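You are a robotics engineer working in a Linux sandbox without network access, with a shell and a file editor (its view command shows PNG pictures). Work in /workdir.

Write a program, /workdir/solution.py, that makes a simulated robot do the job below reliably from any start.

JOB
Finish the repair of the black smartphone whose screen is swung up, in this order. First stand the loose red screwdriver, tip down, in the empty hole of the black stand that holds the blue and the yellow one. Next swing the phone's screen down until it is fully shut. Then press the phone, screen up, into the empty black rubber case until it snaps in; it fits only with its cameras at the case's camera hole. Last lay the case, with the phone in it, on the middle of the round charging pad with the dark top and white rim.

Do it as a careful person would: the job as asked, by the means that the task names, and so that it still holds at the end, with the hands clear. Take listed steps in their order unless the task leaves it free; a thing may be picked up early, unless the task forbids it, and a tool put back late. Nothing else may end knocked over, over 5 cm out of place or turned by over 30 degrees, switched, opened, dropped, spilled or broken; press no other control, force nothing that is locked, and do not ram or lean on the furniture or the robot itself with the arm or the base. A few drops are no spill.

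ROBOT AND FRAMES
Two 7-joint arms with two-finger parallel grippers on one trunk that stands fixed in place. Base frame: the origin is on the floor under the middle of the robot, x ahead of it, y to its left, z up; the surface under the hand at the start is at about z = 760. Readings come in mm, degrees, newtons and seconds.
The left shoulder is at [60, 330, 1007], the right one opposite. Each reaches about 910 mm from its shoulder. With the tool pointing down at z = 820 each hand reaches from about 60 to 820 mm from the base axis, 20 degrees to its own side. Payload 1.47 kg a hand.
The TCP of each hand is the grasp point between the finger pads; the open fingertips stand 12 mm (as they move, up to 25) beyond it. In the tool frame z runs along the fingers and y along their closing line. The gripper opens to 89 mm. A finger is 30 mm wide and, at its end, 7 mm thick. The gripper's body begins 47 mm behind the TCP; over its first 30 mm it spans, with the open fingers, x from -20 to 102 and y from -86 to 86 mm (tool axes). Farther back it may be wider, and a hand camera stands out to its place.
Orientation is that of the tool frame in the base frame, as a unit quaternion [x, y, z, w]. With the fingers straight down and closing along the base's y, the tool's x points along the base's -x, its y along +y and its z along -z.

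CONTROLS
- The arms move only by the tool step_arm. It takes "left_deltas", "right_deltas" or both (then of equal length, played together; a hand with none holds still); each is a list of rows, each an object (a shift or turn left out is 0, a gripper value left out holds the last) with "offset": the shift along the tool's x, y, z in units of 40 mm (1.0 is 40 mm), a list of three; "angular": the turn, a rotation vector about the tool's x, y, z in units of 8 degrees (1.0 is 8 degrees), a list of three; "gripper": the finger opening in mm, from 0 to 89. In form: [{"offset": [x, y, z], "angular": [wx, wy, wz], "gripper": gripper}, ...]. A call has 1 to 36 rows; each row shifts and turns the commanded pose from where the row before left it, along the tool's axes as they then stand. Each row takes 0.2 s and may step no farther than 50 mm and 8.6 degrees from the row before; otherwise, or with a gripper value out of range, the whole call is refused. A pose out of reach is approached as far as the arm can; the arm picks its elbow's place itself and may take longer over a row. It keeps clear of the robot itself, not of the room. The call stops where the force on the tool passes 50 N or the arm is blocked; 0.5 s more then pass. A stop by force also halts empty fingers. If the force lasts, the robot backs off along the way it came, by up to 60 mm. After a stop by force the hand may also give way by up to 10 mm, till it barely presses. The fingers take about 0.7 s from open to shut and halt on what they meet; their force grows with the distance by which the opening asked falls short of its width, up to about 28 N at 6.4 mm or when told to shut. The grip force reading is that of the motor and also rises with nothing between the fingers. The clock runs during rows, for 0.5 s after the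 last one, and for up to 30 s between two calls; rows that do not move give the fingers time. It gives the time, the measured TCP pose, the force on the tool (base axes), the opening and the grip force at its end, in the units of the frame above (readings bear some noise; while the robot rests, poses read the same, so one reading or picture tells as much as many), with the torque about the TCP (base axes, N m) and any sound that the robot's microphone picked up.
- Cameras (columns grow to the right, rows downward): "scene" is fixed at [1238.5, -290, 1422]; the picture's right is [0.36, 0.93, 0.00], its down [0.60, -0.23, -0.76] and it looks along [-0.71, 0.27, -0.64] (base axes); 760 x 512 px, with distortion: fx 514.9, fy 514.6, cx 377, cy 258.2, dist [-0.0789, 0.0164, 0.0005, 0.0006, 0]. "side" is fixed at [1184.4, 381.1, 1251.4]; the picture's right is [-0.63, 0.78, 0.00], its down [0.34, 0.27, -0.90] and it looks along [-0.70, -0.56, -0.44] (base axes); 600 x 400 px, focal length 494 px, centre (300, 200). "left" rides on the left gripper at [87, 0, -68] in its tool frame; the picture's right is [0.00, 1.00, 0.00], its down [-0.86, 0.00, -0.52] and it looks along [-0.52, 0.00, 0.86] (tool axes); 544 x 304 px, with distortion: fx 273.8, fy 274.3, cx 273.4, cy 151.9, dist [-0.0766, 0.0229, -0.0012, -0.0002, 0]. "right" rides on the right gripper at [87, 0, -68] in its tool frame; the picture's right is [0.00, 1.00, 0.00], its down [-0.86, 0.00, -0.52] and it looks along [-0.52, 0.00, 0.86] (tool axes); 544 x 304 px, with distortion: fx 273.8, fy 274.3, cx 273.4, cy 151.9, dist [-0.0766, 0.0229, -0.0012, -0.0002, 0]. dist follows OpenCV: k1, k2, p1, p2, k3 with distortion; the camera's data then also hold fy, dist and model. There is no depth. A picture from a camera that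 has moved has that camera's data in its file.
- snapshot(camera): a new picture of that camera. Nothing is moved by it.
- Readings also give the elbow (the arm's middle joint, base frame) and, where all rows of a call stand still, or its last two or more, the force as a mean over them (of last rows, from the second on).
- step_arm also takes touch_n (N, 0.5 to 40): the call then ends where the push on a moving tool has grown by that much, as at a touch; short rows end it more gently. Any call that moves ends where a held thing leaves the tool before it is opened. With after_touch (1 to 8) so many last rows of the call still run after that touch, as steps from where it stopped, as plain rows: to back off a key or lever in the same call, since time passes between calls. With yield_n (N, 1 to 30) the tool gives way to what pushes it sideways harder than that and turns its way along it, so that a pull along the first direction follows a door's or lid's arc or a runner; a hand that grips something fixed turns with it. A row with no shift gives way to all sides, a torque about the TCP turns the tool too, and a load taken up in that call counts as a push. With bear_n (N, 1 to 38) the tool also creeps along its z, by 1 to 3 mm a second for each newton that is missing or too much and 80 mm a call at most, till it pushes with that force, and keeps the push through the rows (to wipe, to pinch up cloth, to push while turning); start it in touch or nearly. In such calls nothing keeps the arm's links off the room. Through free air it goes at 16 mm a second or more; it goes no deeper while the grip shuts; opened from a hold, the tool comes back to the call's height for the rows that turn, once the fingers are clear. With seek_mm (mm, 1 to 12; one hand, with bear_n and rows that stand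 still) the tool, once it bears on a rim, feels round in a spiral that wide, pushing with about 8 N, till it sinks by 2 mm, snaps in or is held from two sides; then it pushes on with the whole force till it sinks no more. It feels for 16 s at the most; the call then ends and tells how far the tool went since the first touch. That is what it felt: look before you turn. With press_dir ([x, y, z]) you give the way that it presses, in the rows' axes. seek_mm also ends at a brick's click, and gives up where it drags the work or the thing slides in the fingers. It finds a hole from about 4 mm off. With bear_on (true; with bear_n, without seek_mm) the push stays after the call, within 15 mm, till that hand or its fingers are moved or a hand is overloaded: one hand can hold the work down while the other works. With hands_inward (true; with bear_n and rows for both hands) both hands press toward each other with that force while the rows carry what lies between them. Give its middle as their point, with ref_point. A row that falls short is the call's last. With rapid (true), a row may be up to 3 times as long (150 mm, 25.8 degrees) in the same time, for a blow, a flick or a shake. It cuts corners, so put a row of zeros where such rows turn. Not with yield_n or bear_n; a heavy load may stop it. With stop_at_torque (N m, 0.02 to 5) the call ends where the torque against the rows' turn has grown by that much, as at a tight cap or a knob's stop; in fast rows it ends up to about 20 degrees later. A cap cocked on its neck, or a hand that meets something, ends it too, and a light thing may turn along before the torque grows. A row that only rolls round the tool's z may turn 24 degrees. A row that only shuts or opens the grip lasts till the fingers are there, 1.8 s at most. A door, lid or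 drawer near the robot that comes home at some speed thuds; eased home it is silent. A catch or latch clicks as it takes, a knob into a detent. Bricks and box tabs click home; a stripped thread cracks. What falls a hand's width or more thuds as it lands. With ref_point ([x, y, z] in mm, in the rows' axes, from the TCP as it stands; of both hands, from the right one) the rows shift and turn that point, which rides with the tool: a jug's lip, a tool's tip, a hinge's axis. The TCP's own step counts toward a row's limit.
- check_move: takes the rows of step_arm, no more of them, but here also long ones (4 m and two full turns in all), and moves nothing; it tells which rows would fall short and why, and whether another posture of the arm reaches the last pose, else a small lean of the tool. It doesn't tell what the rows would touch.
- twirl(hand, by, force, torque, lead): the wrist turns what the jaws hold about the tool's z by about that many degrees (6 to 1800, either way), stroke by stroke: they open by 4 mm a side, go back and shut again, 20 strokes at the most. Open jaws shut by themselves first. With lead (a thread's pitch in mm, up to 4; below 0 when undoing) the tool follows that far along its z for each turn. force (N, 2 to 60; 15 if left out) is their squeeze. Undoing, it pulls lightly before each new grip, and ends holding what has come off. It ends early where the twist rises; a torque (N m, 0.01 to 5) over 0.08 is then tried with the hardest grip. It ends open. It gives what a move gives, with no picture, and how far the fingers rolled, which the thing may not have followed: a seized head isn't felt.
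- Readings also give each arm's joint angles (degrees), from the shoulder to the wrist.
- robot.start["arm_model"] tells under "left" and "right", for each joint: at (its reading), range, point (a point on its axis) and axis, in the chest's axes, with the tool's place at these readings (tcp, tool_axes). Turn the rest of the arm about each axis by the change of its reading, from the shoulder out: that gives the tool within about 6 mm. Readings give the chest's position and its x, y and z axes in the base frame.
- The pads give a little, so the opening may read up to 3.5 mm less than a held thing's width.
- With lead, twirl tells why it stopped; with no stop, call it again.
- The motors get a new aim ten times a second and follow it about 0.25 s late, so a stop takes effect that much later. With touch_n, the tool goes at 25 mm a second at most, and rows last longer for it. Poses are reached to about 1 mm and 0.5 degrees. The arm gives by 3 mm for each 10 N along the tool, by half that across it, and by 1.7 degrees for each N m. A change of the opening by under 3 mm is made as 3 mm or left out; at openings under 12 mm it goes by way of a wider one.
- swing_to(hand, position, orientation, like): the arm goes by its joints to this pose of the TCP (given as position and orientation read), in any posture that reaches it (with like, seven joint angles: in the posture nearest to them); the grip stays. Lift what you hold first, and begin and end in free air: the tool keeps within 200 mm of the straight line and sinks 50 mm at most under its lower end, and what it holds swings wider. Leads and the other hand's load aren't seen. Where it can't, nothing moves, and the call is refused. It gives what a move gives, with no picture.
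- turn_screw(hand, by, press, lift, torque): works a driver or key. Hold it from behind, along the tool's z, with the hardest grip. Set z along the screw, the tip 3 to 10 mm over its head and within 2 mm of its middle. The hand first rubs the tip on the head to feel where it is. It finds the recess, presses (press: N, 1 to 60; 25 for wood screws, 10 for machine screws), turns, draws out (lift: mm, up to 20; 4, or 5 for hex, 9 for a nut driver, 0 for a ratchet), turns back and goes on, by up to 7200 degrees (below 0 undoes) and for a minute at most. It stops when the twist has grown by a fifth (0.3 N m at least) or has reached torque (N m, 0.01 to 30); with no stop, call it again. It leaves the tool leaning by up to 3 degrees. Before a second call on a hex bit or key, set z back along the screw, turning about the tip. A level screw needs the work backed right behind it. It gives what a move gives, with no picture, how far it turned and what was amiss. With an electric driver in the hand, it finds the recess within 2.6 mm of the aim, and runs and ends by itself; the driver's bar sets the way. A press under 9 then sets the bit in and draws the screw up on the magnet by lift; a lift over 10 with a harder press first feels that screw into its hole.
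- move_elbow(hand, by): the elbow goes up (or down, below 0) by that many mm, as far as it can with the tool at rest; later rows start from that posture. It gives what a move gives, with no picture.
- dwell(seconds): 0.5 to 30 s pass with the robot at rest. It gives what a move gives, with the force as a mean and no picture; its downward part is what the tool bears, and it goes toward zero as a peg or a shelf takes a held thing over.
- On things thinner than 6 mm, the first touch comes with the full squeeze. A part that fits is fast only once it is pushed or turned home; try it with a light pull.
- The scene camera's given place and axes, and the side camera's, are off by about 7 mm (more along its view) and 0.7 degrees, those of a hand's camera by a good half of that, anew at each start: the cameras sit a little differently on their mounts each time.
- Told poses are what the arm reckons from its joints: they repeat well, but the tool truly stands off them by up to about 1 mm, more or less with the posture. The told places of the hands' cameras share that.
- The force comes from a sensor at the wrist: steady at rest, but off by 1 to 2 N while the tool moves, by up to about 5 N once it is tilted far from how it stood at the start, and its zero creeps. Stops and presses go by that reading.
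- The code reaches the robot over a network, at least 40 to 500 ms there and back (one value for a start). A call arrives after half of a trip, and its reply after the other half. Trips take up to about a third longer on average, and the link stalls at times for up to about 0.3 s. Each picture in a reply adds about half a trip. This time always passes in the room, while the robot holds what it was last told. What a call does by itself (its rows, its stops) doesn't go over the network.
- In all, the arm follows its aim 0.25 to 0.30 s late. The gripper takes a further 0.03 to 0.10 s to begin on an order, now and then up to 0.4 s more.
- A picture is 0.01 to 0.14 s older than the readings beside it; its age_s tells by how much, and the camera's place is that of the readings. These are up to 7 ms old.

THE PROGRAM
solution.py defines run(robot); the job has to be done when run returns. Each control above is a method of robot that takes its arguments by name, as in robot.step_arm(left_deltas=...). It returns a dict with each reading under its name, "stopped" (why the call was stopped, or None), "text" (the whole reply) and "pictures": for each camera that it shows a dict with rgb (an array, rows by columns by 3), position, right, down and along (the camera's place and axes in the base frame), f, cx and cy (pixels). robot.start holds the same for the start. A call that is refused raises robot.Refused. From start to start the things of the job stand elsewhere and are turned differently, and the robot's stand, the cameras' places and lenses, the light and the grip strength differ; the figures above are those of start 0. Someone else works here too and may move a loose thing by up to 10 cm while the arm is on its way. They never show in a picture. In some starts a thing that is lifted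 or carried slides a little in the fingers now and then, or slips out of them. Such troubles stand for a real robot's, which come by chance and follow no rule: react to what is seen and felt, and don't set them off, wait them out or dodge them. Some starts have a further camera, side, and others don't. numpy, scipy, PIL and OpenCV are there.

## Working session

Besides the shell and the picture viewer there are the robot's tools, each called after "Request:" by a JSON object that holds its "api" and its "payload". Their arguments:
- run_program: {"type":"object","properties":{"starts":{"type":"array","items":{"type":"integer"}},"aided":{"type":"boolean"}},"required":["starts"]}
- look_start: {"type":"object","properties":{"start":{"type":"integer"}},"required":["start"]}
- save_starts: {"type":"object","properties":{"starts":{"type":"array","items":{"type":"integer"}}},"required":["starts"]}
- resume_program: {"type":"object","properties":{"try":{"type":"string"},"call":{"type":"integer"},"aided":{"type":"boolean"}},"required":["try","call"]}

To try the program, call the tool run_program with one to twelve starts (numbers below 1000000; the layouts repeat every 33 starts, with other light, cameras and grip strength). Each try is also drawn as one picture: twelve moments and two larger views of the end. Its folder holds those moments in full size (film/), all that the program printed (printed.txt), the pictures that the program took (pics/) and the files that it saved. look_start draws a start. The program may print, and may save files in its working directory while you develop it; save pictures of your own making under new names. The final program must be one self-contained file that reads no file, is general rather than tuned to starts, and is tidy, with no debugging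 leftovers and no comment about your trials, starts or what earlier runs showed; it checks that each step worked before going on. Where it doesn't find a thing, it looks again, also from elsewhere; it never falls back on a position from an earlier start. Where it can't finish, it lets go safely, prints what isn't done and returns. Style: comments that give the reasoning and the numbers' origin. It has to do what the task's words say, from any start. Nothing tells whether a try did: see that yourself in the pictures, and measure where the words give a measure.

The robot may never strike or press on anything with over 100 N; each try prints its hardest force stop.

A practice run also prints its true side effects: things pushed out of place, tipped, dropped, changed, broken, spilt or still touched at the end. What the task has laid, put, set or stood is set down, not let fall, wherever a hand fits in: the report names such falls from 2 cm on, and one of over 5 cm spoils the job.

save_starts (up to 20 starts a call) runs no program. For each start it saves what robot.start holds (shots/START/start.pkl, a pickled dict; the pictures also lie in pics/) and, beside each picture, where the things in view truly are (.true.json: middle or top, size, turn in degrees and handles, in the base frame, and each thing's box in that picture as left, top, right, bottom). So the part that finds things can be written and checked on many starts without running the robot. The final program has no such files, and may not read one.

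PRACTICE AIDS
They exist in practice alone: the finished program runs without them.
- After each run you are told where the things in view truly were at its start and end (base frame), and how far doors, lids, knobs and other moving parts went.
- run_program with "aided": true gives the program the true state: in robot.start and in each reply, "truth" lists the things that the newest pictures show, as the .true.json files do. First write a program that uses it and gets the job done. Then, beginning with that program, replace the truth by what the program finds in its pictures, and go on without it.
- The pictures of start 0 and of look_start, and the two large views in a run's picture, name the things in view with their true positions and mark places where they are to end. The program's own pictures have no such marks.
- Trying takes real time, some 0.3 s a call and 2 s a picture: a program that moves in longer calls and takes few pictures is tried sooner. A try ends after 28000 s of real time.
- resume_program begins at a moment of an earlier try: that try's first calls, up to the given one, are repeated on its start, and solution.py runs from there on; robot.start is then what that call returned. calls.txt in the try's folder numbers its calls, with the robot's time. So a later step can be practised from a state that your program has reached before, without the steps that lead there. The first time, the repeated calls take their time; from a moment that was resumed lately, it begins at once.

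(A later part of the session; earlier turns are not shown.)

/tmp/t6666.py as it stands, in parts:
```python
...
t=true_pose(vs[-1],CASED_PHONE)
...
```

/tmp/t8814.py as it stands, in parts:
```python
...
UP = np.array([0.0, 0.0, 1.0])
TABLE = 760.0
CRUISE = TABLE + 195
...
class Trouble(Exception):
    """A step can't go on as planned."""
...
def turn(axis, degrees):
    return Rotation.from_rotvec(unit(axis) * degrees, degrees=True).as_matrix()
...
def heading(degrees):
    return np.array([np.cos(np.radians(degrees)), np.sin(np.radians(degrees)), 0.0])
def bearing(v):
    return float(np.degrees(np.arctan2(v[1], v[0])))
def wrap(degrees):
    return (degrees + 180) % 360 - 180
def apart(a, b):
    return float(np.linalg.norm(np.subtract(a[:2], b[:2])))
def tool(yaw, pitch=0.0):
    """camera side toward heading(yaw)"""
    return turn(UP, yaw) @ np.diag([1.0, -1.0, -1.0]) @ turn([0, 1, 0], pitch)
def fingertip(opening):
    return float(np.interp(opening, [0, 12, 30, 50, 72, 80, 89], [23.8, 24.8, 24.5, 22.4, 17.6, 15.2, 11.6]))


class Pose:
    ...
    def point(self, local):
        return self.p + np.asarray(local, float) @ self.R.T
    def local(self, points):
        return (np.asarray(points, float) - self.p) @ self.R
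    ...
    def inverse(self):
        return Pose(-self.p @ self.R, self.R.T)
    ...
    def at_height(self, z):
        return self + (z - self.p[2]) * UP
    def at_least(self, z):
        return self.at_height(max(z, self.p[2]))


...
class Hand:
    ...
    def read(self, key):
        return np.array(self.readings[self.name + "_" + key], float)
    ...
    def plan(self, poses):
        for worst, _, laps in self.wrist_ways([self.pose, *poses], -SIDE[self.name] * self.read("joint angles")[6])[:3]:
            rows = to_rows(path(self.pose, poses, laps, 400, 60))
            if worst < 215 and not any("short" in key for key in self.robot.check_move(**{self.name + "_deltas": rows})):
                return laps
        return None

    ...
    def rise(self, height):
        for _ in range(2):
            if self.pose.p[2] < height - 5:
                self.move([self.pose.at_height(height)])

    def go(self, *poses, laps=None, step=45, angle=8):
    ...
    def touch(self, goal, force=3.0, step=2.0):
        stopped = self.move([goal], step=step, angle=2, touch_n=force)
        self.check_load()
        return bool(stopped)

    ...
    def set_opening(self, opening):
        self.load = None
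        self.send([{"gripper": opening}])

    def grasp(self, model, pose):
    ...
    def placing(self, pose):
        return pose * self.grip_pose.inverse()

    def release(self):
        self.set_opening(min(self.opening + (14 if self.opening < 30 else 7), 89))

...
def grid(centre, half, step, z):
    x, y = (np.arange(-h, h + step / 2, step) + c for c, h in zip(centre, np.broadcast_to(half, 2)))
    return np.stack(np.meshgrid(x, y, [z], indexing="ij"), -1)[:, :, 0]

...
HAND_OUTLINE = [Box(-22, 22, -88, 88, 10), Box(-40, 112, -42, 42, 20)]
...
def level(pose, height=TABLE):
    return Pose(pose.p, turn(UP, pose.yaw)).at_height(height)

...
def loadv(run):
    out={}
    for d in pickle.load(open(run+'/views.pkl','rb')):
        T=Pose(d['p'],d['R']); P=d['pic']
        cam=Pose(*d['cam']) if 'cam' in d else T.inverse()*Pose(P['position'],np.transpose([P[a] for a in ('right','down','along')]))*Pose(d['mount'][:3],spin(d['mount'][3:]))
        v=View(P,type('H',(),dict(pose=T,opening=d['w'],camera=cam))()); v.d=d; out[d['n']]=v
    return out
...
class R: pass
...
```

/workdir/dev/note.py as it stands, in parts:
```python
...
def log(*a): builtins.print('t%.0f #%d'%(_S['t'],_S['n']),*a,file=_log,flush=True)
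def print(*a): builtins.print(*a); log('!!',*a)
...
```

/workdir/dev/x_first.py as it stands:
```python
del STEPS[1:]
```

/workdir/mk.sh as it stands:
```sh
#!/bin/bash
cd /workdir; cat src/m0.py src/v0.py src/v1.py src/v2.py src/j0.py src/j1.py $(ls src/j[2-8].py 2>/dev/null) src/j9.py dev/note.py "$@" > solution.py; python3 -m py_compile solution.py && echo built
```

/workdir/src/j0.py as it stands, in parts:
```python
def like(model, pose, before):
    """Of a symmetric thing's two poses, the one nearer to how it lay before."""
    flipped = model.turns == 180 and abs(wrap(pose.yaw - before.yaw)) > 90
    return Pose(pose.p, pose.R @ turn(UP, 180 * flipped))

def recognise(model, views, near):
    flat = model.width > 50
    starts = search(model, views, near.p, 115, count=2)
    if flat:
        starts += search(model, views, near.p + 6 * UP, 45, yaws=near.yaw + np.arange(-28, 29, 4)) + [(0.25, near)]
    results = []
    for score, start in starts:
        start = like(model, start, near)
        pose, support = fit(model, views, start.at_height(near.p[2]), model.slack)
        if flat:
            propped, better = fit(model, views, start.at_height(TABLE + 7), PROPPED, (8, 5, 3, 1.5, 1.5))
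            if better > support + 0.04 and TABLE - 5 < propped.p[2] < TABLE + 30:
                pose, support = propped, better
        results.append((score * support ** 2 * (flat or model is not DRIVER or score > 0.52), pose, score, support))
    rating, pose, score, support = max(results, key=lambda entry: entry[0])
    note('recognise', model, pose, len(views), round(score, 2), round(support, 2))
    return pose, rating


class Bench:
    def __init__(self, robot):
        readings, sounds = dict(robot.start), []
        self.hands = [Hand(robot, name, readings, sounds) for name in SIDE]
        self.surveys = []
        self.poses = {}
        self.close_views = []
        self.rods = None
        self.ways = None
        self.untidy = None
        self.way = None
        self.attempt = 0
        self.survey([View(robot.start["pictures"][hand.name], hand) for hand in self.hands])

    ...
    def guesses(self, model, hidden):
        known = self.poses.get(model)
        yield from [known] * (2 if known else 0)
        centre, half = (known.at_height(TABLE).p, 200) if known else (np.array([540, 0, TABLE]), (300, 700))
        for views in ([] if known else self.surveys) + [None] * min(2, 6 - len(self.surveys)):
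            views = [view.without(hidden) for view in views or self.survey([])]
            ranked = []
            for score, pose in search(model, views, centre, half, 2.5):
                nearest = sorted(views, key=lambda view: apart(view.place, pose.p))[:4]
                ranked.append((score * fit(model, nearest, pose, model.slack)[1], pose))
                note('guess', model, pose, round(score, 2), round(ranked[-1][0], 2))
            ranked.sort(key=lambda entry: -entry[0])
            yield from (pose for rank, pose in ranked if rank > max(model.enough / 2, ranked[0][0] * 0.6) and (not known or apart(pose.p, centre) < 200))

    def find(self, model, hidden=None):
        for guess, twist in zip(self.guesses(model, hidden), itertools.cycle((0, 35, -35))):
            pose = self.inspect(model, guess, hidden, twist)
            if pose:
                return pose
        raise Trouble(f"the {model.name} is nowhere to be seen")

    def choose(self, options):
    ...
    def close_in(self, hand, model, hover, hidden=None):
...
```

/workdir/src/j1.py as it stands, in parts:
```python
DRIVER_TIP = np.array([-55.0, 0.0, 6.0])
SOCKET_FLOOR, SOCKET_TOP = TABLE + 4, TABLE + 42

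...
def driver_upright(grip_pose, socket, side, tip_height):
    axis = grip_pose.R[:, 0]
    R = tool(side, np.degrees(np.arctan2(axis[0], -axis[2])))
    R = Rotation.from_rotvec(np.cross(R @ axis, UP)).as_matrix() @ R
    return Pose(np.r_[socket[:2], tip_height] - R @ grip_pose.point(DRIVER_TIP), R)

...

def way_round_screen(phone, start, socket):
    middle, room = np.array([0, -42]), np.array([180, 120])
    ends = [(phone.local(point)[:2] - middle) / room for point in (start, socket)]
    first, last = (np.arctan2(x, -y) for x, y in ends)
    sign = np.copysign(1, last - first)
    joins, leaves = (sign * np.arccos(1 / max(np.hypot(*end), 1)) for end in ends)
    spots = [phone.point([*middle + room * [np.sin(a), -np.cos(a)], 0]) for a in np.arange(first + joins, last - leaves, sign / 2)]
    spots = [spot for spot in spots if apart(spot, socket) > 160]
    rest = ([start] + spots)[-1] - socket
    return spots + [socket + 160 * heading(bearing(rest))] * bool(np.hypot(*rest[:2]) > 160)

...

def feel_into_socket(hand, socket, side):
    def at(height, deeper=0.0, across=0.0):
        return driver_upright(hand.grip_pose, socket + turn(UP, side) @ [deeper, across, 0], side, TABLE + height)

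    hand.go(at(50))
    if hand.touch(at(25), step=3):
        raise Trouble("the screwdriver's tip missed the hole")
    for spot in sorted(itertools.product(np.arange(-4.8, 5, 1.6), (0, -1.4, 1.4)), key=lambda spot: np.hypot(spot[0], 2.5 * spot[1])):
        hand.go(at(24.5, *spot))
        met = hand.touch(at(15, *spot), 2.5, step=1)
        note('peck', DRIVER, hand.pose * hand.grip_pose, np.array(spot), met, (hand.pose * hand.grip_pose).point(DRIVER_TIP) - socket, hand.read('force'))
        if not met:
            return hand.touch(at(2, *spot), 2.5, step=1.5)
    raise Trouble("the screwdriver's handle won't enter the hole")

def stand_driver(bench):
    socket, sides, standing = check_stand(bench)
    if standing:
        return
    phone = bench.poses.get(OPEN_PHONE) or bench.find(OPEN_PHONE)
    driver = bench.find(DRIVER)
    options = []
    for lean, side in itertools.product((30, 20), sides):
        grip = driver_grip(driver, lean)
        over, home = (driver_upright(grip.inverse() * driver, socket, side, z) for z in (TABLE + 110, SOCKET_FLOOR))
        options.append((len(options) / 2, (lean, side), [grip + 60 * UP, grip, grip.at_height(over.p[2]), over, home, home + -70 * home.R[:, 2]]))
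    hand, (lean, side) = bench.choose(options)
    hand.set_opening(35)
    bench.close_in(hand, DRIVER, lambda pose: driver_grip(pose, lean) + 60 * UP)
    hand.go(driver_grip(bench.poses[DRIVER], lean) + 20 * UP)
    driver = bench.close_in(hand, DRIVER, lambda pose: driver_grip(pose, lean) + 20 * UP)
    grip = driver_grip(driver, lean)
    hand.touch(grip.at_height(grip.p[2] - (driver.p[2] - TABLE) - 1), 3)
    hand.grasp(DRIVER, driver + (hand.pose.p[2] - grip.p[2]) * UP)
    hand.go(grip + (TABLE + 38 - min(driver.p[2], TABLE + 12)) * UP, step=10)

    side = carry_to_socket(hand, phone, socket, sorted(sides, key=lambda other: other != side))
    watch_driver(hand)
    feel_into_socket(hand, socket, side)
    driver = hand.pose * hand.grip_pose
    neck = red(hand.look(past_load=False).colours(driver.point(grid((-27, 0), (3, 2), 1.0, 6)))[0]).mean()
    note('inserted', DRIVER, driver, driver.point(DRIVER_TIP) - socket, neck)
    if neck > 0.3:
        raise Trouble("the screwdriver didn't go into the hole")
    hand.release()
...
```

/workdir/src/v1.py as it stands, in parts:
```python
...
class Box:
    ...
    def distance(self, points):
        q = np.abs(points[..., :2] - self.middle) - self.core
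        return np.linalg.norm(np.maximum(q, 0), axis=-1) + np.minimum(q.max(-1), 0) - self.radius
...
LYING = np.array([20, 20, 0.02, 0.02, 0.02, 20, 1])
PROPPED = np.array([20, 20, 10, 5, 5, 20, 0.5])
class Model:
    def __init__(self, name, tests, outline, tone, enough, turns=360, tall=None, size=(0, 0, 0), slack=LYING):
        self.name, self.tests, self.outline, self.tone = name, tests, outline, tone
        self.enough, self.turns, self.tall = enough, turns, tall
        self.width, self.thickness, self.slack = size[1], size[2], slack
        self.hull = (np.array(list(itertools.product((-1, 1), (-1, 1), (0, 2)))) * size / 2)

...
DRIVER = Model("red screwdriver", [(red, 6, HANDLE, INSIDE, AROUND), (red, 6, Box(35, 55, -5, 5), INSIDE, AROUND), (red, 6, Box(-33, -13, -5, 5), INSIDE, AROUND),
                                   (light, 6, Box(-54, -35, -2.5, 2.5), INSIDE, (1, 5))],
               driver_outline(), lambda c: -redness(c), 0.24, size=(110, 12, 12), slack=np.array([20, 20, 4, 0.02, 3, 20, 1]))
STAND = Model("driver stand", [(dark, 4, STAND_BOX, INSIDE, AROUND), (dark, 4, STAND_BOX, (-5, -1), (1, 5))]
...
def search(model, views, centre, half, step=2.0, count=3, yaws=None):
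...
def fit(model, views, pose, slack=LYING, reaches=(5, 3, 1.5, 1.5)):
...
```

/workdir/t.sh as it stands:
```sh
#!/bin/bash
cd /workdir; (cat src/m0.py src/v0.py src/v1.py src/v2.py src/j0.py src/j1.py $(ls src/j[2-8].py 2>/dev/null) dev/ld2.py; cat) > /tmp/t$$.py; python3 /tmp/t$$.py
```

```bash
cd /workdir && python3 - <<'EOF'
import re
def sub(f,a,b):
    s=open(f).read(); assert s.count(a)==1,(f,a,s.count(a)); open(f,'w').write(s.replace(a,b))
s=open('src/j1.py').read()
a=s.index('def way_round_screen'); b=s.index('def feel_into_socket')
s=s[:a]+'''def way_round_screen(phone, start, goal):
    middle, room = np.array([0, -42]), np.array([165, 80])
    ends = [(phone.local(point)[:2] - middle) / room for point in (start, goal)]
    first, last = (np.arctan2(x, -y) for x, y in ends)
    sign = np.copysign(1, last - first)
    joins, leaves = (sign * np.arccos(1 / max(np.hypot(*end), 1)) for end in ends)
    return [phone.point([*middle + room * [np.sin(a), -np.cos(a)], 0]) for a in np.arange(first + joins, last - leaves, sign / 2)]

def carry_to_socket(hand, phone, socket, sides):
    start = hand.pose
    spots = [spot for spot in (start.p, *way_round_screen(phone, start.p, socket)) if apart(spot, socket) > 160]
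    spots += [socket + 160 * heading(bearing(spot - socket)) for spot in spots[-1:]]
    low = [start, *(Pose(spot, start.R).at_height(start.p[2]) for spot in spots[1:])]
    for side, tilt_last in itertools.product(sides, (False, True)):
        over = driver_upright(hand.grip_pose, socket, side, TABLE + 110)
        poses = [*low[1:], low[-1].at_least(over.p[2]), *[Pose(over.p + 30 * UP, tool(side))] * tilt_last, over, over + -50 * UP]
        laps = hand.plan([*poses, over + -106 * UP])
        if laps:
            note('carry', None, None, len(spots), side, tilt_last, laps)
            hand.go(*poses, laps=laps, step=30, angle=7)
            return side
    raise Trouble(f"the {hand.name} arm can't carry the screwdriver to the stand")

def fetch_driver(bench, phone, driver):
    driver, spot = level(driver, driver.p[2]), bench.bare_spot
    tall = np.r_[bench.rods, phone.point(grid((0, -45), (70, 0), 10, 84))[:, 0]]
    spots = [driver.p, *way_round_screen(phone, driver.p, spot.p), spot.p]
    options, short = [], wrap(spot.yaw - driver.yaw)
    for flip, swing in itertools.product((0, 180), (short, short - np.copysign(360, short))):
        hold = Pose([12, 0, fingertip(28) + 1], tool(flip))
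        route = [Pose(p, turn(UP, driver.yaw + swing * t)).at_height(LOW) for p, t in zip(spots, np.linspace(0, 1, len(spots)))]
        room = min(box.distance((driver * hold).local(tall)).min() for box in HAND_OUTLINE)
        options.append((max(10 - room, 0) / 3 + abs(swing) / 90, (hold, route), [pose * hold for pose in (driver + 70 * UP, driver, *route)]))
    hand, (hold, route) = bench.choose(options)
    hand.set_opening(28)
    driver = bench.close_in(hand, DRIVER, lambda pose: level(pose, pose.p[2]) * hold + 70 * UP)
    grip = level(driver, driver.p[2]) * hold
    hand.touch(grip + -4 * UP, 2.5, step=3)
    hand.grasp(DRIVER, hand.pose * hold.inverse())
    hand.go(hand.placing(route[0]), step=10)
    hand.go(*map(hand.placing, route[1:]), step=30, angle=7)
    hand.touch(hand.placing(spot + -3 * UP), 2.5, step=3)
    hand.release()
    bench.poses[DRIVER] = spot
    hand.rise(CRUISE)

'''+s[b:]
open('src/j1.py','w').write(s)
sub('src/j1.py','''    driver = bench.find(DRIVER)
    options''','''    driver, spot = bench.find(DRIVER), bench.bare_spot
    if spot and (apart(driver.p, spot.p) > 60 or abs(wrap(driver.yaw - spot.yaw)) > 30):
        fetch_driver(bench, phone, driver)
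        driver = bench.find(DRIVER)
    options''')
sub('src/j1.py','''    hand.touch(grip.at_height(grip.p[2] - (driver.p[2] - TABLE) - 1), 3)
    hand.grasp(DRIVER, driver + (hand.pose.p[2] - grip.p[2]) * UP)
    hand.go(grip + (TABLE + 38 - min(driver.p[2], TABLE + 12)) * UP, step=10)
''','''    hand.touch(grip.at_height(grip.p[2] - (driver.p[2] - TABLE) - 1), 3)
    hand.grasp(DRIVER, driver + (hand.pose.p[2] - grip.p[2]) * UP)
    bench.bare_spot = spot or level(driver + -25 * driver.R[:, 0])
    hand.go(hand.placing((hand.pose * hand.grip_pose).at_height(LOW)), step=10)
''')
sub('src/j1.py','SOCKET_FLOOR, SOCKET_TOP = TABLE + 4, TABLE + 42','SOCKET_FLOOR = TABLE + 4\nLOW = TABLE + 38')
sub('src/j0.py','        self.rods = None\n','        self.rods = None\n        self.bare_spot = None\n')
s=open('src/j0.py').read()
a=s.index('def recognise'); b=s.index('class Bench')
s=s[:a]+'''def recognise(model, views, near):
    starts = search(model, views, near.p, 115, count=2)
    if model is DRIVER:
        starts += [search(model, views, near.at_height(TABLE + lift).p, 115, count=1)[0] for lift in (8, 16)]
    elif model.width:
        starts += search(model, views, near.p + 6 * UP, 45, yaws=near.yaw + np.arange(-28, 29, 4)) + [(0.25, near)]
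    results = []
    for score, start in starts:
        start = like(model, start, near)
        pose, support = fit(model, views, start.at_height(TABLE if model is DRIVER else near.p[2]))
        if model.width:
            propped, better = fit(model, views, start.at_least(TABLE + 7), PROPPED, (8, 5, 3, 1.5, 1.5))
            if better > support + 0.04 and TABLE - 5 < propped.p[2] < TABLE + 30:
                pose, support = propped, better
        results.append((score * support ** 2 * (model is not DRIVER or score > 0.5), pose, score, support))
    rating, pose, score, support = max(results, key=lambda entry: entry[0])
    note('recognise', model, pose, len(views), round(score, 2), round(support, 2))
    return pose, rating


'''+s[b:]
s=s.replace('fit(model, nearest, pose, model.slack)','fit(model, nearest, pose)')
open('src/j0.py','w').write(s)
sub('src/v1.py',', slack=np.array([20, 20, 4, 0.02, 3, 20, 1]))',')')
sub('src/v1.py','size=(0, 0, 0), slack=LYING):','size=(0, 0, 0)):')
sub('src/v1.py','self.width, self.thickness, self.slack = size[1], size[2], slack','self.width, self.thickness = size[1], size[2]')
EOF
grep -n "SOCKET_TOP\|\.slack" src/*.py; ./t.sh <<'EOF'
import re,time
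L=[]
def note(tag,m,pose,*a): L.append((pose,a))
for run in sorted(glob.glob('runs/03[46]*')):
    V=loadv(run); ns=sorted(V); k=0; seen=set()
    for l in open(run+'/log.txt'):
        m=re.match(r't\d+ #(\d+) recognise red screwdriver \[(.*?)\] yaw (\S+) ERR \[(.*?)\]',l)
        if not m: continue
        n=int(m[1]); p=np.array(m[2].split(),float); e=np.array(m[4].split(),float); key=tuple((p[:2]/25).round())
        if key in seen: continue
        seen.add(key)
        views=[V[x] for x in ns if x<=n][-2:]; t=views[-1].d['truth']['red precision screwdriver']
        t0=time.time(); pose,r=recognise(DRIVER,views,Pose([p[0]+10,p[1]-10,TABLE],turn(UP,0)))
        print(run[5:],n,'old',e,'new',pose.point([0,0,6])-t['centre'],round(wrap(pose.yaw-float(m[3]))),'tilt',90-t['tilt'],round(pose.tilt),L[-1][1][1:],round(r,2),round(time.time()-t0,1))
EOF
```

```text
034_start15 27 old [ 1.  -0.1  0.4] new [ 2.6 -0.1  0. ] 0 tilt 0 0 (0.78, 0.93) 0.68 9.8
034_start15 70 old [0.3 1.2 3. ] new [-0.7 -1.   0. ] 0 tilt 0 0 (0.69, 0.94) 0.61 9.0
034_start21 27 old [ 0.5 -0.4  1.5] new [ 0.5 -0.5  1.6] 0 tilt 0 2 (0.79, 1.0) 0.79 8.2
034_start21 55 old [ 234.3 -791.9  758.5] new [ 244.9 -810.6  760. ] -1 tilt 0 0 (0.39, 0.38) 0.0 9.0
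034_start21 59 old [ 228.6 -786.   764.3] new [ 251.4 -815.   760. ] 2 tilt 0 0 (0.4, 0.49) 0.0 8.4
034_start21 93 old [ 225.6 -836.9  765.2] new [ 240.8 -804.2  760.9] 141 tilt 0 6 (0.39, 0.37) 0.0 9.0
034_start21 119 old [ 538.3 -371.8  758.1] new [ 537.9 -371.4  760. ] 1 tilt 0 0 (0.36, 0.83) 0.0 8.9
034_start21 124 old [ 212.4 -799.9  764.5] new [ 211.8 -799.2  760. ] 0 tilt 0 0 (0.38, 0.83) 0.0 9.4
034_start21 137 old [ 228.5 -785.6  765.2] new [ 251.1 -812.5  767.1] 0 tilt 0 5 (0.41, 0.52) 0.0 8.4
034_start21 349 old [ 201.2 -809.4  765.6] new [ 242.  -803.1  760. ] 142 tilt 0 0 (0.38, 0.39) 0.0 8.4
034_start21 362 old [ 256.4 -762.2  763.1] new [ 252.2 -814.8  760. ] 1 tilt 0 0 (0.4, 0.5) 0.0 8.4
034_start21 387 old [ 530.1 -358.4  757.2] new [ 538.7 -371.4  757.6] 0 tilt 0 6 (0.38, 0.83) 0.0 8.6
034_start25 27 old [ 0.7 -0.5 -3.1] new [ 1.1 -0.6 -0. ] 0 tilt 0 0 (0.67, 1.0) 0.67 9.6
034_start25 53 old [ 0.2  0.4 -0.1] new [ 0.1  0.4 -0. ] 0 tilt 0 0 (0.74, 0.97) 0.7 10.3
034_start28 26 old [ 1.9  0.1 -2.3] new [ 0.2  0.3 -0. ] 0 tilt 0 0 (0.73, 0.99) 0.71 10.0
034_start28 66 old [  1.9 -21.5  -4.4] new [-0.3  1.  -2. ] 180 tilt 4 0 (0.76, 1.0) 0.76 8.9
034_start28 70 old [-0.4  1.9 -1.9] new [  2.2 -22.   -2. ] 180 tilt 4 0 (0.67, 0.95) 0.61 8.8
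034_start28 210 old [  1.8 -21.3  -1. ] new [ 0.1 -0.3 -2. ] -180 tilt 4 0 (0.71, 0.94) 0.62 8.0
034_start29 27 old [ 0.7 -1.4  0.5] new [ 0.6 -1.4  0. ] 0 tilt 0 0 (0.78, 0.95) 0.71 8.5
034_start29 53 old [-0.3 -0.2  0.1] new [-0.2 -0.3  0. ] 0 tilt 0 0 (0.76, 0.98) 0.73 8.1
034_start29 78 old [ 0.6  1.1 -6.6] new [ 0.5  0.8 -4. ] 0 tilt 8 0 (0.57, 0.96) 0.52 8.0
034_start29 95 old [-25.7 -64.9  -3.4] new [-26.1 -65.4  -4. ] 0 tilt 8 0 (0.5, 0.64) 0.2 8.0
034_start29 144 old [-24.5 -62.9   1. ] new [-24.6 -63.8  -4. ] 0 tilt 8 0 (0.52, 0.61) 0.2 8.0
034_start29 192 old [-50.5 -83.   -0.8] new [-26.5 -64.5  -4. ] 28 tilt 8 0 (0.46, 0.58) 0.0 8.1
034_start29 374 old [273.1 341.3  -7.8] new [273.4 340.9  -7.8] 0 tilt 8 5 (0.34, 0.83) 0.0 8.0
034_start29 443 old [ -7.8 -20.8   0.6] new [ -7.8 -20.6   0.6] 0 tilt 8 3 (0.51, 0.66) 0.22 8.3
034_start30 27 old [-0.9  0.3  0.3] new [-1.   0.4  0. ] 0 tilt 0 0 (0.74, 0.96) 0.68 9.1
034_start30 52 old [ 0.1  1.3 -2. ] new [ -0.6   0.1 -10. ] -1 tilt 0 0 (0.64, 0.69) 0.31 9.2
034_start30 85 old [320.7 468.4 -11.3] new [325.3 461.7 -10. ] 0 tilt 0 0 (0.39, 0.85) 0.0 8.2
034_start30 291 old [324.7 461.5  -6.1] new [325.3 460.8  -4.9] 0 tilt 0 8 (0.35, 0.83) 0.0 8.1
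034_start30 523 old [260.7 502.9 -10.1] new [294.1 464.6 -10. ] -129 tilt 0 0 (0.32, 0.15) 0.0 9.1
034_start30 551 old [256.6 479.3 -11. ] new [260.2 511.3 -11. ] 177 tilt 0 2 (0.31, 0.68) 0.0 9.5
036_start21 31 old [-0.1 -0.1  2.5] new [-0.7  0.2  0. ] 0 tilt 0 0 (0.8, 0.94) 0.7 10.2
036_start21 59 old [-15.9  13.1  -8. ] new [-16.3  14.5  -0.1] -1 tilt 12 4 (0.69, 0.92) 0.58 9.9
036_start28 74 old [-0.8  0.3 -2.8] new [-0.1  0.5 -0. ] 0 tilt 0 0 (0.74, 0.97) 0.7 9.9
036_start28 112 old [-0.2 -1.3 -5.9] new [ -1.2  -3.1 -16. ] 0 tilt 0 0 (0.63, 0.92) 0.53 10.7
036_start29 31 old [ 1.8 -0.7  4.1] new [ 1.  -0.2  0. ] 0 tilt 0 0 (0.82, 0.99) 0.81 10.4
036_start29 50 old [ 0.9 -0.3  1.3] new [ 1.1 -0.9  0. ] 0 tilt 0 0 (0.71, 1.0) 0.71 10.3
036_start29 79 old [ 2.1 -0.7 -5.9] new [ 1.9 -0.3 -4. ] 0 tilt 7 0 (0.66, 0.94) 0.59 9.6
036_start30 31 old [-0.2 -0.1  1.1] new [-0.1 -0.2  1.2] 0 tilt 0 1 (0.76, 0.99) 0.75 11.0
036_start30 61 old [0.1 0.4 0.6] new [ 0.5 -0.1  1.5] 0 tilt 1 1 (0.56, 0.99) 0.55 11.5
036_start31 31 old [ 0.6 -1.5  0.2] new [ 0.5 -1.4  0. ] 0 tilt 0 0 (0.78, 0.99) 0.76 11.1
036_start31 50 old [ 0.7 -0.8  1.1] new [ 0.3 -0.8  0. ] 0 tilt 0 0 (0.81, 0.98) 0.78 10.5
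036_start31 78 old [ 0.1  1.  -3.5] new [-0.1  1.5 -0.7] 0 tilt 11 5 (0.67, 0.97) 0.63 11.0
036_start31 107 old [ 0.4 -0.  -6.2] new [ 0.1 -0.1 -8. ] 1 tilt 14 0 (0.61, 0.97) 0.57 11.4
036_start32 31 old [ 1.5 -1.4 -2.1] new [-0.   0.2 -0. ] 0 tilt 0 0 (0.74, 0.95) 0.67 11.5
036_start32 57 old [-1.5  1.8 -1.6] new [0.1 0.9 4.9] 0 tilt 1 2 (0.7, 0.92) 0.58 10.6
```

```bash
cd /workdir && python3 - <<'EOF'
def sub(f,a,b):
    s=open(f).read(); assert s.count(a)==1,(f,a,s.count(a)); open(f,'w').write(s.replace(a,b))
sub('src/j1.py','''    driver = bench.close_in(hand, DRIVER, lambda pose: level(pose, pose.p[2]) * hold + 70 * UP)
    grip = level(driver, driver.p[2]) * hold
    hand.touch(grip + -4 * UP, 2.5, step=3)
''','''    hand.touch(driver * hold + -8 * UP, 2.5, step=3)
''')
sub('src/j1.py','hand.placing(spot + -3 * UP)','hand.placing(spot + -5 * UP)')
sub('src/j1.py','''        driver = bench.find(DRIVER)
    options = []
''','''        driver = bench.find(DRIVER)
    driver = bench.poses[DRIVER] = level(driver)
    options = []
''')
sub('src/j1.py','''    hand.touch(grip.at_height(grip.p[2] - (driver.p[2] - TABLE) - 1), 3)
''','''    hand.touch(grip + -1 * UP)
''')
sub('src/j1.py','spot or level(driver + -25 * driver.R[:, 0])','spot or driver + -25 * driver.R[:, 0]')
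EOF
sed -i "s/^SEED=.*/SEED=2; WHAT='d'; P_RANGE=(5,60); C_RANGE=(10,300); D_RANGE=(60,420)/" dev/x_drop.py
./mk.sh dev/x_drop.py dev/x_first.py
```

```text
built
```

Request:
{"api": "run_program", "payload": {"starts": [31,21,28,13,17,23], "aided": true}}

```text
start 31: the program ran to its end; ended at 251 s after 105 calls; force stops 0; side effects: none; picture: runs/037_start31/film.png
truly, at the start (base frame, mm): red precision screwdriver middle [573.0, 205.0, 766.0], turned -135.0 degrees; front driver stand hole top [404.0, -178.0, 764.0], turned -135.0 degrees; phone screen middle [530.0, 52.0, 804.0], turned to 95.0 degrees (shut 0.0, open 115.0); black phone case middle [387.0, -46.0, 765.0], turned -141.0 degrees; charging pad top [605.0, -217.0, 770.0], turned -154.0 degrees; blue precision screwdriver middle [428.0, -198.0, 819.0], turned -135.0 degrees; yellow precision screwdriver middle [447.0, -218.0, 819.0], turned -135.0 degrees; black driver stand middle [424.0, -198.0, 781.0], turned -135.0 degrees; black speaker module middle [490.0, -87.0, 772.0], turned 163.0 degrees; red phone battery middle [486.0, -84.0, 768.0], turned -139.0 degrees; opened phone middle [493.0, -92.0, 767.0], turned -139.0 degrees; grey loudspeaker middle [509.0, -155.0, 763.0], turned -135.0 degrees; flat screen pouch middle [494.0, -91.0, 762.0], turned -134.0 degrees; case side button middle [433.0, -59.0, 765.0], slid to -0.0 (shut 0.0, open 1.0); clear zip bag middle [529.0, -163.0, 765.0], its own corners [[482.0, -109.0, 774.0], [459.0, -179.0, 768.0], [576.0, -217.0, 761.0], [599.0, -147.0, 763.0]], 100% lying open; black sub board middle [544.0, -133.0, 762.0], turned -135.0 degrees
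truly, at the end (base frame, mm): red precision screwdriver middle [404.0, -178.0, 819.0], turned 45.0 degrees; front driver stand hole top [404.0, -178.0, 764.0], turned -135.0 degrees; phone screen middle [530.0, 52.0, 804.0], turned to 95.0 degrees (shut 0.0, open 115.0); black phone case middle [387.0, -46.0, 765.0], turned -141.0 degrees; charging pad top [605.0, -217.0, 770.0], turned -154.0 degrees; yellow precision screwdriver middle [447.0, -218.0, 819.0], turned -135.0 degrees; blue precision screwdriver middle [428.0, -198.0, 819.0], turned -135.0 degrees; wireless charging pad cord middle [542.0, -275.0, 785.0]; black driver stand middle [424.0, -198.0, 781.0], turned -135.0 degrees; wireless charging pad plug middle [601.0, -346.0, 772.0], turned -135.0 degrees; salmon soldering mat middle [546.0, 620.0, 761.0], turned -135.0 degrees; blue repaired board middle [608.0, 594.0, 764.0], turned -123.0 degrees
truly, parts that move: phone screen turns from 0 (shut) to 115 (open) degrees: 95 at the start, 95 to 95 on the way, 95 at the end; case side button slides from 0 (shut) to 1 (open) mm: -0 at the start, -0 to -0 on the way, -0 at the end; screen connector turns from 0 (shut) to 45 (open) degrees: 0 at the start, 0 to 0 on the way, 0 at the end; battery connector turns from 0 (shut) to 45 (open) degrees: 0 at the start, 0 to 0 on the way, 0 at the end; right mouse button slides from 0 (shut) to 1 (open) mm: -0 at the start, -0 to -0 on the way, -0 at the end; phone power key slides from 0 (shut) to 1 (open) mm: -0 at the start, -0 to -0 on the way, -0 at the end
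Trying to stand the red screwdriver in its hole: the red screwdriver slipped out of the fingers.

start 21: the program ran to its end; ended at 286 s after 125 calls; force stops 0; side effects: none; picture: runs/037_start21/film.png
truly, at the start (base frame, mm): red precision screwdriver middle [573.0, 205.0, 766.0], turned -135.0 degrees; front driver stand hole top [404.0, -178.0, 764.0], turned -135.0 degrees; phone screen middle [530.0, 52.0, 804.0], turned to 95.0 degrees (shut 0.0, open 115.0); black phone case middle [314.0, -41.0, 765.0], turned 56.0 degrees; charging pad top [603.0, -219.0, 770.0], turned 35.0 degrees; yellow precision screwdriver middle [447.0, -218.0, 819.0], turned -135.0 degrees; blue precision screwdriver middle [428.0, -198.0, 819.0], turned -135.0 degrees; clear zip bag middle [530.0, -162.0, 766.0], its own corners [[484.0, -108.0, 775.0], [461.0, -178.0, 769.0], [575.0, -217.0, 760.0], [601.0, -147.0, 762.0]], 100% lying open; grey loudspeaker middle [509.0, -155.0, 763.0], turned -135.0 degrees; black driver stand middle [424.0, -198.0, 781.0], turned -135.0 degrees; black speaker module middle [490.0, -87.0, 772.0], turned 163.0 degrees; black sub board middle [544.0, -133.0, 762.0], turned -135.0 degrees; opened phone middle [493.0, -92.0, 767.0], turned -139.0 degrees; grey earpiece flex middle [561.0, -150.0, 762.0], turned -135.0 degrees; red phone battery middle [486.0, -84.0, 768.0], turned -139.0 degrees; flat screen pouch middle [494.0, -91.0, 762.0], turned -134.0 degrees
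truly, at the end (base frame, mm): red precision screwdriver middle [402.0, -180.0, 819.0], turned -102.0 degrees; front driver stand hole top [404.0, -178.0, 764.0], turned -135.0 degrees; phone screen middle [530.0, 52.0, 804.0], turned to 95.0 degrees (shut 0.0, open 115.0); black phone case middle [314.0, -41.0, 765.0], turned 56.0 degrees; charging pad top [603.0, -219.0, 770.0], turned 35.0 degrees; yellow precision screwdriver middle [447.0, -218.0, 819.0], turned -135.0 degrees; blue precision screwdriver middle [428.0, -198.0, 819.0], turned -135.0 degrees; black driver stand middle [424.0, -198.0, 781.0], turned -135.0 degrees; wireless charging pad plug middle [601.0, -346.0, 772.0], turned -135.0 degrees; salmon soldering mat middle [546.0, 620.0, 761.0], turned -135.0 degrees; blue repaired board middle [608.0, 594.0, 764.0], turned -123.0 degrees
truly, parts that move: phone screen turns from 0 (shut) to 115 (open) degrees: 95 at the start, 95 to 95 on the way, 95 at the end; screen connector turns from 0 (shut) to 45 (open) degrees: 0 at the start, 0 to 0 on the way, 0 at the end; battery connector turns from 0 (shut) to 45 (open) degrees: 0 at the start, 0 to 0 on the way, 0 at the end; right mouse button slides from 0 (shut) to 1 (open) mm: -0 at the start, -0 to -0 on the way, -0 at the end; left mouse button slides from 0 (shut) to 1 (open) mm: -0 at the start, -0 to -0 on the way, -0 at the end; mouse wheel turns from 0 (shut) to 360 (open) degrees: -0 at the start, -0 to -0 on the way, -0 at the end; phone power key slides from 0 (shut) to 1 (open) mm: -0 at the start, -0 to -0 on the way, -0 at the end; case side button slides from 0 (shut) to 1 (open) mm: -0 at the start, -0 to -0 on the way, -0 at the end
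Trying to stand the red screwdriver in its hole: the red screwdriver slipped out of the fingers.
Trying to stand the red screwdriver in its hole: the fingers shut to 0 mm, not on the red screwdriver.

start 28: the program ran to its end; ended at 462 s after 211 calls; force stops 0; side effects: none; picture: runs/037_start28/film.png
truly, at the start (base frame, mm): red precision screwdriver middle [260.0, 550.0, 766.0], turned -90.0 degrees; front driver stand hole top [412.0, 160.0, 764.0], turned -90.0 degrees; phone screen middle [338.0, 411.0, 804.0], turned to 95.0 degrees (shut 0.0, open 115.0); black phone case middle [300.0, 205.0, 765.0], turned -83.0 degrees; charging pad top [581.0, 274.0, 770.0], turned 38.0 degrees; yellow precision screwdriver middle [470.0, 162.0, 819.0], turned -90.0 degrees; blue precision screwdriver middle [442.0, 162.0, 819.0], turned -90.0 degrees; masking tape piece middle [438.0, 452.0, 777.0], turned -90.0 degrees; masking tape piece middle [438.0, 474.0, 777.0], turned -90.0 degrees; masking tape piece middle [451.0, 448.0, 777.0], turned -90.0 degrees; taped screen pouch middle [439.0, 460.0, 773.0], turned -89.0 degrees; navy screen pouch middle [430.0, 464.0, 766.0], turned -88.0 degrees; silver bubble pouch middle [414.0, 463.0, 761.0], turned -88.0 degrees; screen connector middle [320.0, 422.0, 764.0], turned to 0.0 degrees (shut 0.0, open 45.0); battery connector middle [317.0, 400.0, 764.0], turned to 0.0 degrees (shut 0.0, open 45.0); black button flex middle [506.0, 440.0, 762.0], turned -90.0 degrees
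truly, at the end (base frame, mm): red precision screwdriver middle [411.0, 159.0, 819.0], turned 35.0 degrees; front driver stand hole top [412.0, 160.0, 764.0], turned -90.0 degrees; phone screen middle [338.0, 411.0, 804.0], turned to 95.0 degrees (shut 0.0, open 115.0); black phone case middle [300.0, 205.0, 765.0], turned -83.0 degrees; charging pad top [581.0, 274.0, 770.0], turned 38.0 degrees; masking tape piece middle [438.0, 452.0, 777.0], turned -90.0 degrees; masking tape piece middle [438.0, 474.0, 777.0], turned -90.0 degrees; phone power key middle [339.0, 439.0, 763.0], slid to -0.0 (shut 0.0, open 1.0); screen connector middle [320.0, 422.0, 764.0], turned to 0.0 degrees (shut 0.0, open 45.0); masking tape piece middle [451.0, 448.0, 777.0], turned -90.0 degrees; taped screen pouch middle [439.0, 460.0, 773.0], turned -89.0 degrees; battery connector middle [317.0, 400.0, 764.0], turned to 0.0 degrees (shut 0.0, open 45.0); black smartphone middle [300.0, 416.0, 763.0], turned -98.0 degrees; black phone battery middle [292.0, 415.0, 763.0], turned -98.0 degrees; navy screen pouch middle [430.0, 464.0, 766.0], turned -88.0 degrees; silver bubble pouch middle [414.0, 463.0, 761.0], turned -88.0 degrees
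truly, parts that move: phone screen turns from 0 (shut) to 115 (open) degrees: 95 at the start, 95 to 95 on the way, 95 at the end; screen connector turns from 0 (shut) to 45 (open) degrees: 0 at the start, 0 to 0 on the way, 0 at the end; battery connector turns from 0 (shut) to 45 (open) degrees: 0 at the start, 0 to 0 on the way, 0 at the end; case side button slides from 0 (shut) to 1 (open) mm: -0 at the start, -0 to -0 on the way, -0 at the end; right mouse button slides from 0 (shut) to 1 (open) mm: -0 at the start, -0 to -0 on the way, -0 at the end; left mouse button slides from 0 (shut) to 1 (open) mm: -0 at the start, -0 to -0 on the way, -0 at the end; mouse wheel turns from 0 (shut) to 360 (open) degrees: -0 at the start, -0 to -0 on the way, -0 at the end; phone power key slides from 0 (shut) to 1 (open) mm: -0 at the start, -0 to -0 on the way, -0 at the end
Trying to stand the red screwdriver in its hole: the red screwdriver slipped out of the fingers.
Trying to stand the red screwdriver in its hole: the red screwdriver slipped out of the fingers.
Trying to stand the red screwdriver in its hole: the red screwdriver slipped out of the fingers.

start 13: the program ran to its end; ended at 274 s after 102 calls; force stops 0; side effects: none; picture: runs/037_start13/film.png
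truly, at the start (base frame, mm): red precision screwdriver middle [608.0, 241.0, 766.0], turned -135.0 degrees; front driver stand hole top [440.0, -143.0, 764.0], turned -135.0 degrees; phone screen middle [565.0, 88.0, 804.0], turned to 95.0 degrees (shut 0.0, open 115.0); black phone case middle [368.0, -30.0, 765.0], turned -49.0 degrees; charging pad top [638.0, -185.0, 770.0], turned 40.0 degrees; blue precision screwdriver middle [463.0, -163.0, 819.0], turned -135.0 degrees; yellow precision screwdriver middle [483.0, -182.0, 819.0], turned -135.0 degrees; black driver stand middle [460.0, -163.0, 781.0], turned -135.0 degrees; grey loudspeaker middle [544.0, -120.0, 763.0], turned -135.0 degrees; black speaker module middle [525.0, -51.0, 772.0], turned 163.0 degrees; clear zip bag middle [566.0, -125.0, 766.0], its own corners [[523.0, -68.0, 773.0], [495.0, -136.0, 770.0], [610.0, -182.0, 761.0], [636.0, -113.0, 761.0]], 100% lying open; red phone battery middle [521.0, -49.0, 768.0], turned -139.0 degrees; opened phone middle [528.0, -56.0, 767.0], turned -139.0 degrees; flat screen pouch middle [529.0, -56.0, 762.0], turned -134.0 degrees; black sub board middle [579.0, -98.0, 762.0], turned -135.0 degrees; grey earpiece flex middle [596.0, -115.0, 762.0], turned -135.0 degrees
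truly, at the end (base frame, mm): red precision screwdriver middle [436.0, -145.0, 819.0], turned 7.0 degrees; front driver stand hole top [440.0, -143.0, 764.0], turned -135.0 degrees; phone screen middle [565.0, 88.0, 804.0], turned to 95.0 degrees (shut 0.0, open 115.0); black phone case middle [368.0, -30.0, 765.0], turned -49.0 degrees; charging pad top [638.0, -185.0, 770.0], turned 40.0 degrees; yellow precision screwdriver middle [483.0, -182.0, 819.0], turned -135.0 degrees; blue precision screwdriver middle [463.0, -163.0, 819.0], turned -135.0 degrees; black driver stand middle [460.0, -163.0, 781.0], turned -135.0 degrees; wireless charging pad plug middle [636.0, -311.0, 772.0], turned -135.0 degrees
truly, parts that move: phone screen turns from 0 (shut) to 115 (open) degrees: 95 at the start, 95 to 95 on the way, 95 at the end; case side button slides from 0 (shut) to 1 (open) mm: -0 at the start, -0 to -0 on the way, -0 at the end; screen connector turns from 0 (shut) to 45 (open) degrees: 0 at the start, 0 to 0 on the way, 0 at the end; battery connector turns from 0 (shut) to 45 (open) degrees: 0 at the start, 0 to 0 on the way, 0 at the end; right mouse button slides from 0 (shut) to 1 (open) mm: -0 at the start, -0 to -0 on the way, -0 at the end; left mouse button slides from 0 (shut) to 1 (open) mm: -0 at the start, -0 to -0 on the way, -0 at the end; mouse wheel turns from 0 (shut) to 360 (open) degrees: -0 at the start, -0 to -0 on the way, -0 at the end; phone power key slides from 0 (shut) to 1 (open) mm: -0 at the start, -0 to -0 on the way, -0 at the end
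Trying to stand the red screwdriver in its hole: the red screwdriver slipped out of the fingers.

start 17: the program ran to its end; ended at 417 s after 160 calls; force stops 0; side effects: none; picture: runs/037_start17/film.png
truly, at the start (base frame, mm): red precision screwdriver middle [260.0, 600.0, 766.0], turned -90.0 degrees; front driver stand hole top [412.0, 210.0, 764.0], turned -90.0 degrees; phone screen middle [338.0, 461.0, 804.0], turned to 95.0 degrees (shut 0.0, open 115.0); black phone case middle [274.0, 241.0, 765.0], turned -109.0 degrees; charging pad top [582.0, 321.0, 770.0], turned 177.0 degrees; square processor chip middle [25.0, 830.0, 763.0], turned -82.0 degrees; tiny power chip middle [0.0, 818.0, 763.0], turned -36.0 degrees; black memory chip middle [4.0, 852.0, 763.0], turned -59.0 degrees; blue precision screwdriver middle [442.0, 212.0, 819.0], turned -90.0 degrees; yellow oil bottle cap middle [168.0, 935.0, 828.0], turned -90.0 degrees; yellow precision screwdriver middle [470.0, 212.0, 819.0], turned -90.0 degrees; blue repaired board middle [10.0, 900.0, 764.0], turned -78.0 degrees; salmon soldering mat middle [-52.0, 875.0, 761.0], turned -90.0 degrees; left mouse button middle [271.0, 801.0, 781.0], slid to -0.0 (shut 0.0, open 1.0); black computer mouse middle [274.0, 773.0, 777.0], turned -112.0 degrees; small shield plate middle [174.0, 899.0, 760.0], turned -90.0 degrees
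truly, at the end (base frame, mm): red precision screwdriver middle [417.0, 214.0, 817.0], turned 164.0 degrees; front driver stand hole top [412.0, 210.0, 764.0], turned -90.0 degrees; phone screen middle [338.0, 461.0, 804.0], turned to 95.0 degrees (shut 0.0, open 115.0); black phone case middle [274.0, 241.0, 765.0], turned -109.0 degrees; charging pad top [582.0, 321.0, 770.0], turned 177.0 degrees; masking tape piece middle [438.0, 502.0, 777.0], turned -90.0 degrees; phone power key middle [340.0, 489.0, 763.0], slid to -0.0 (shut 0.0, open 1.0); black smartphone middle [300.0, 466.0, 763.0], turned -98.0 degrees; masking tape piece middle [451.0, 498.0, 777.0], turned -90.0 degrees; black phone battery middle [292.0, 465.0, 763.0], turned -98.0 degrees; masking tape piece middle [438.0, 524.0, 777.0], turned -90.0 degrees; taped screen pouch middle [439.0, 510.0, 773.0], turned -89.0 degrees; navy screen pouch middle [430.0, 514.0, 766.0], turned -88.0 degrees; silver bubble pouch middle [414.0, 513.0, 761.0], turned -88.0 degrees; black speaker module middle [408.0, 335.0, 772.0], turned -152.0 degrees; red phone battery middle [403.0, 334.0, 768.0], turned -94.0 degrees
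truly, parts that move: phone screen turns from 0 (shut) to 115 (open) degrees: 95 at the start, 95 to 95 on the way, 95 at the end; left mouse button slides from 0 (shut) to 1 (open) mm: -0 at the start, -0 to -0 on the way, -0 at the end; case side button slides from 0 (shut) to 1 (open) mm: -0 at the start, -0 to -0 on the way, -0 at the end; first organiser lid turns from 0 (shut) to 120 (open) degrees: -0 at the start, -0 to -0 on the way, -0 at the end; second organiser lid turns from 0 (shut) to 120 (open) degrees: -0 at the start, -0 to -0 on the way, -0 at the end; screen connector turns from 0 (shut) to 45 (open) degrees: 0 at the start, 0 to 0 on the way, 0 at the end; battery connector turns from 0 (shut) to 45 (open) degrees: 0 at the start, 0 to 0 on the way, 0 at the end; right mouse button slides from 0 (shut) to 1 (open) mm: -0 at the start, -0 to -0 on the way, -0 at the end
Trying to stand the red screwdriver in its hole: the red screwdriver slipped out of the fingers.

start 23: the program ran to its end; ended at 310 s after 123 calls; force stops 0; side effects: none; picture: runs/037_start23/film.png
truly, at the start (base frame, mm): red precision screwdriver middle [608.0, 241.0, 766.0], turned -135.0 degrees; front driver stand hole top [440.0, -143.0, 764.0], turned -135.0 degrees; phone screen middle [565.0, 88.0, 804.0], turned to 95.0 degrees (shut 0.0, open 115.0); black phone case middle [380.0, -6.0, 765.0], turned 136.0 degrees; charging pad top [611.0, -207.0, 770.0], turned 134.0 degrees; yellow precision screwdriver middle [483.0, -183.0, 819.0], turned -135.0 degrees; blue precision screwdriver middle [463.0, -163.0, 819.0], turned -135.0 degrees; wireless charging pad cord middle [590.0, -215.0, 790.0]; clear zip bag middle [530.0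, -160.0, 776.0], its own corners [[491.0, -110.0, 779.0], [485.0, -174.0, 772.0], [582.0, -192.0, 760.0], [571.0, -160.0, 805.0]], 65% lying open; wireless charging pad middle [611.0, -207.0, 765.0], turned 134.0 degrees; black driver stand middle [460.0, -163.0, 781.0], turned -135.0 degrees; black phone battery middle [535.0, 122.0, 763.0], turned -143.0 degrees; grey loudspeaker middle [544.0, -120.0, 763.0], turned -136.0 degrees; black smartphone middle [542.0, 118.0, 763.0], turned -143.0 degrees; grey earpiece flex middle [596.0, -115.0, 762.0], turned -135.0 degrees; wireless charging pad plug middle [636.0, -311.0, 772.0], turned -135.0 degrees
truly, at the end (base frame, mm): red precision screwdriver middle [437.0, -143.0, 819.0], turned -119.0 degrees; front driver stand hole top [440.0, -143.0, 764.0], turned -135.0 degrees; phone screen middle [565.0, 88.0, 804.0], turned to 95.0 degrees (shut 0.0, open 115.0); black phone case middle [380.0, -6.0, 765.0], turned 136.0 degrees; charging pad top [611.0, -207.0, 770.0], turned 134.0 degrees; yellow precision screwdriver middle [483.0, -183.0, 819.0], turned -135.0 degrees; blue precision screwdriver middle [463.0, -163.0, 819.0], turned -135.0 degrees; black driver stand middle [460.0, -163.0, 781.0], turned -135.0 degrees; wireless charging pad plug middle [636.0, -311.0, 772.0], turned -135.0 degrees
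truly, parts that move: phone screen turns from 0 (shut) to 115 (open) degrees: 95 at the start, 95 to 95 on the way, 95 at the end; case side button slides from 0 (shut) to 1 (open) mm: -0 at the start, -0 to -0 on the way, -0 at the end; battery connector turns from 0 (shut) to 45 (open) degrees: 0 at the start, 0 to 0 on the way, 0 at the end; screen connector turns from 0 (shut) to 45 (open) degrees: 0 at the start, 0 to 0 on the way, 0 at the end; right mouse button slides from 0 (shut) to 1 (open) mm: -0 at the start, -0 to -0 on the way, -0 at the end; phone power key slides from 0 (shut) to 1 (open) mm: -0 at the start, -0 to -0 on the way, -0 at the end
Trying to stand the red screwdriver in its hole: the red screwdriver slipped out of the fingers.
Trying to stand the red screwdriver in its hole: the fingers shut to 0 mm, not on the red screwdriver.
```

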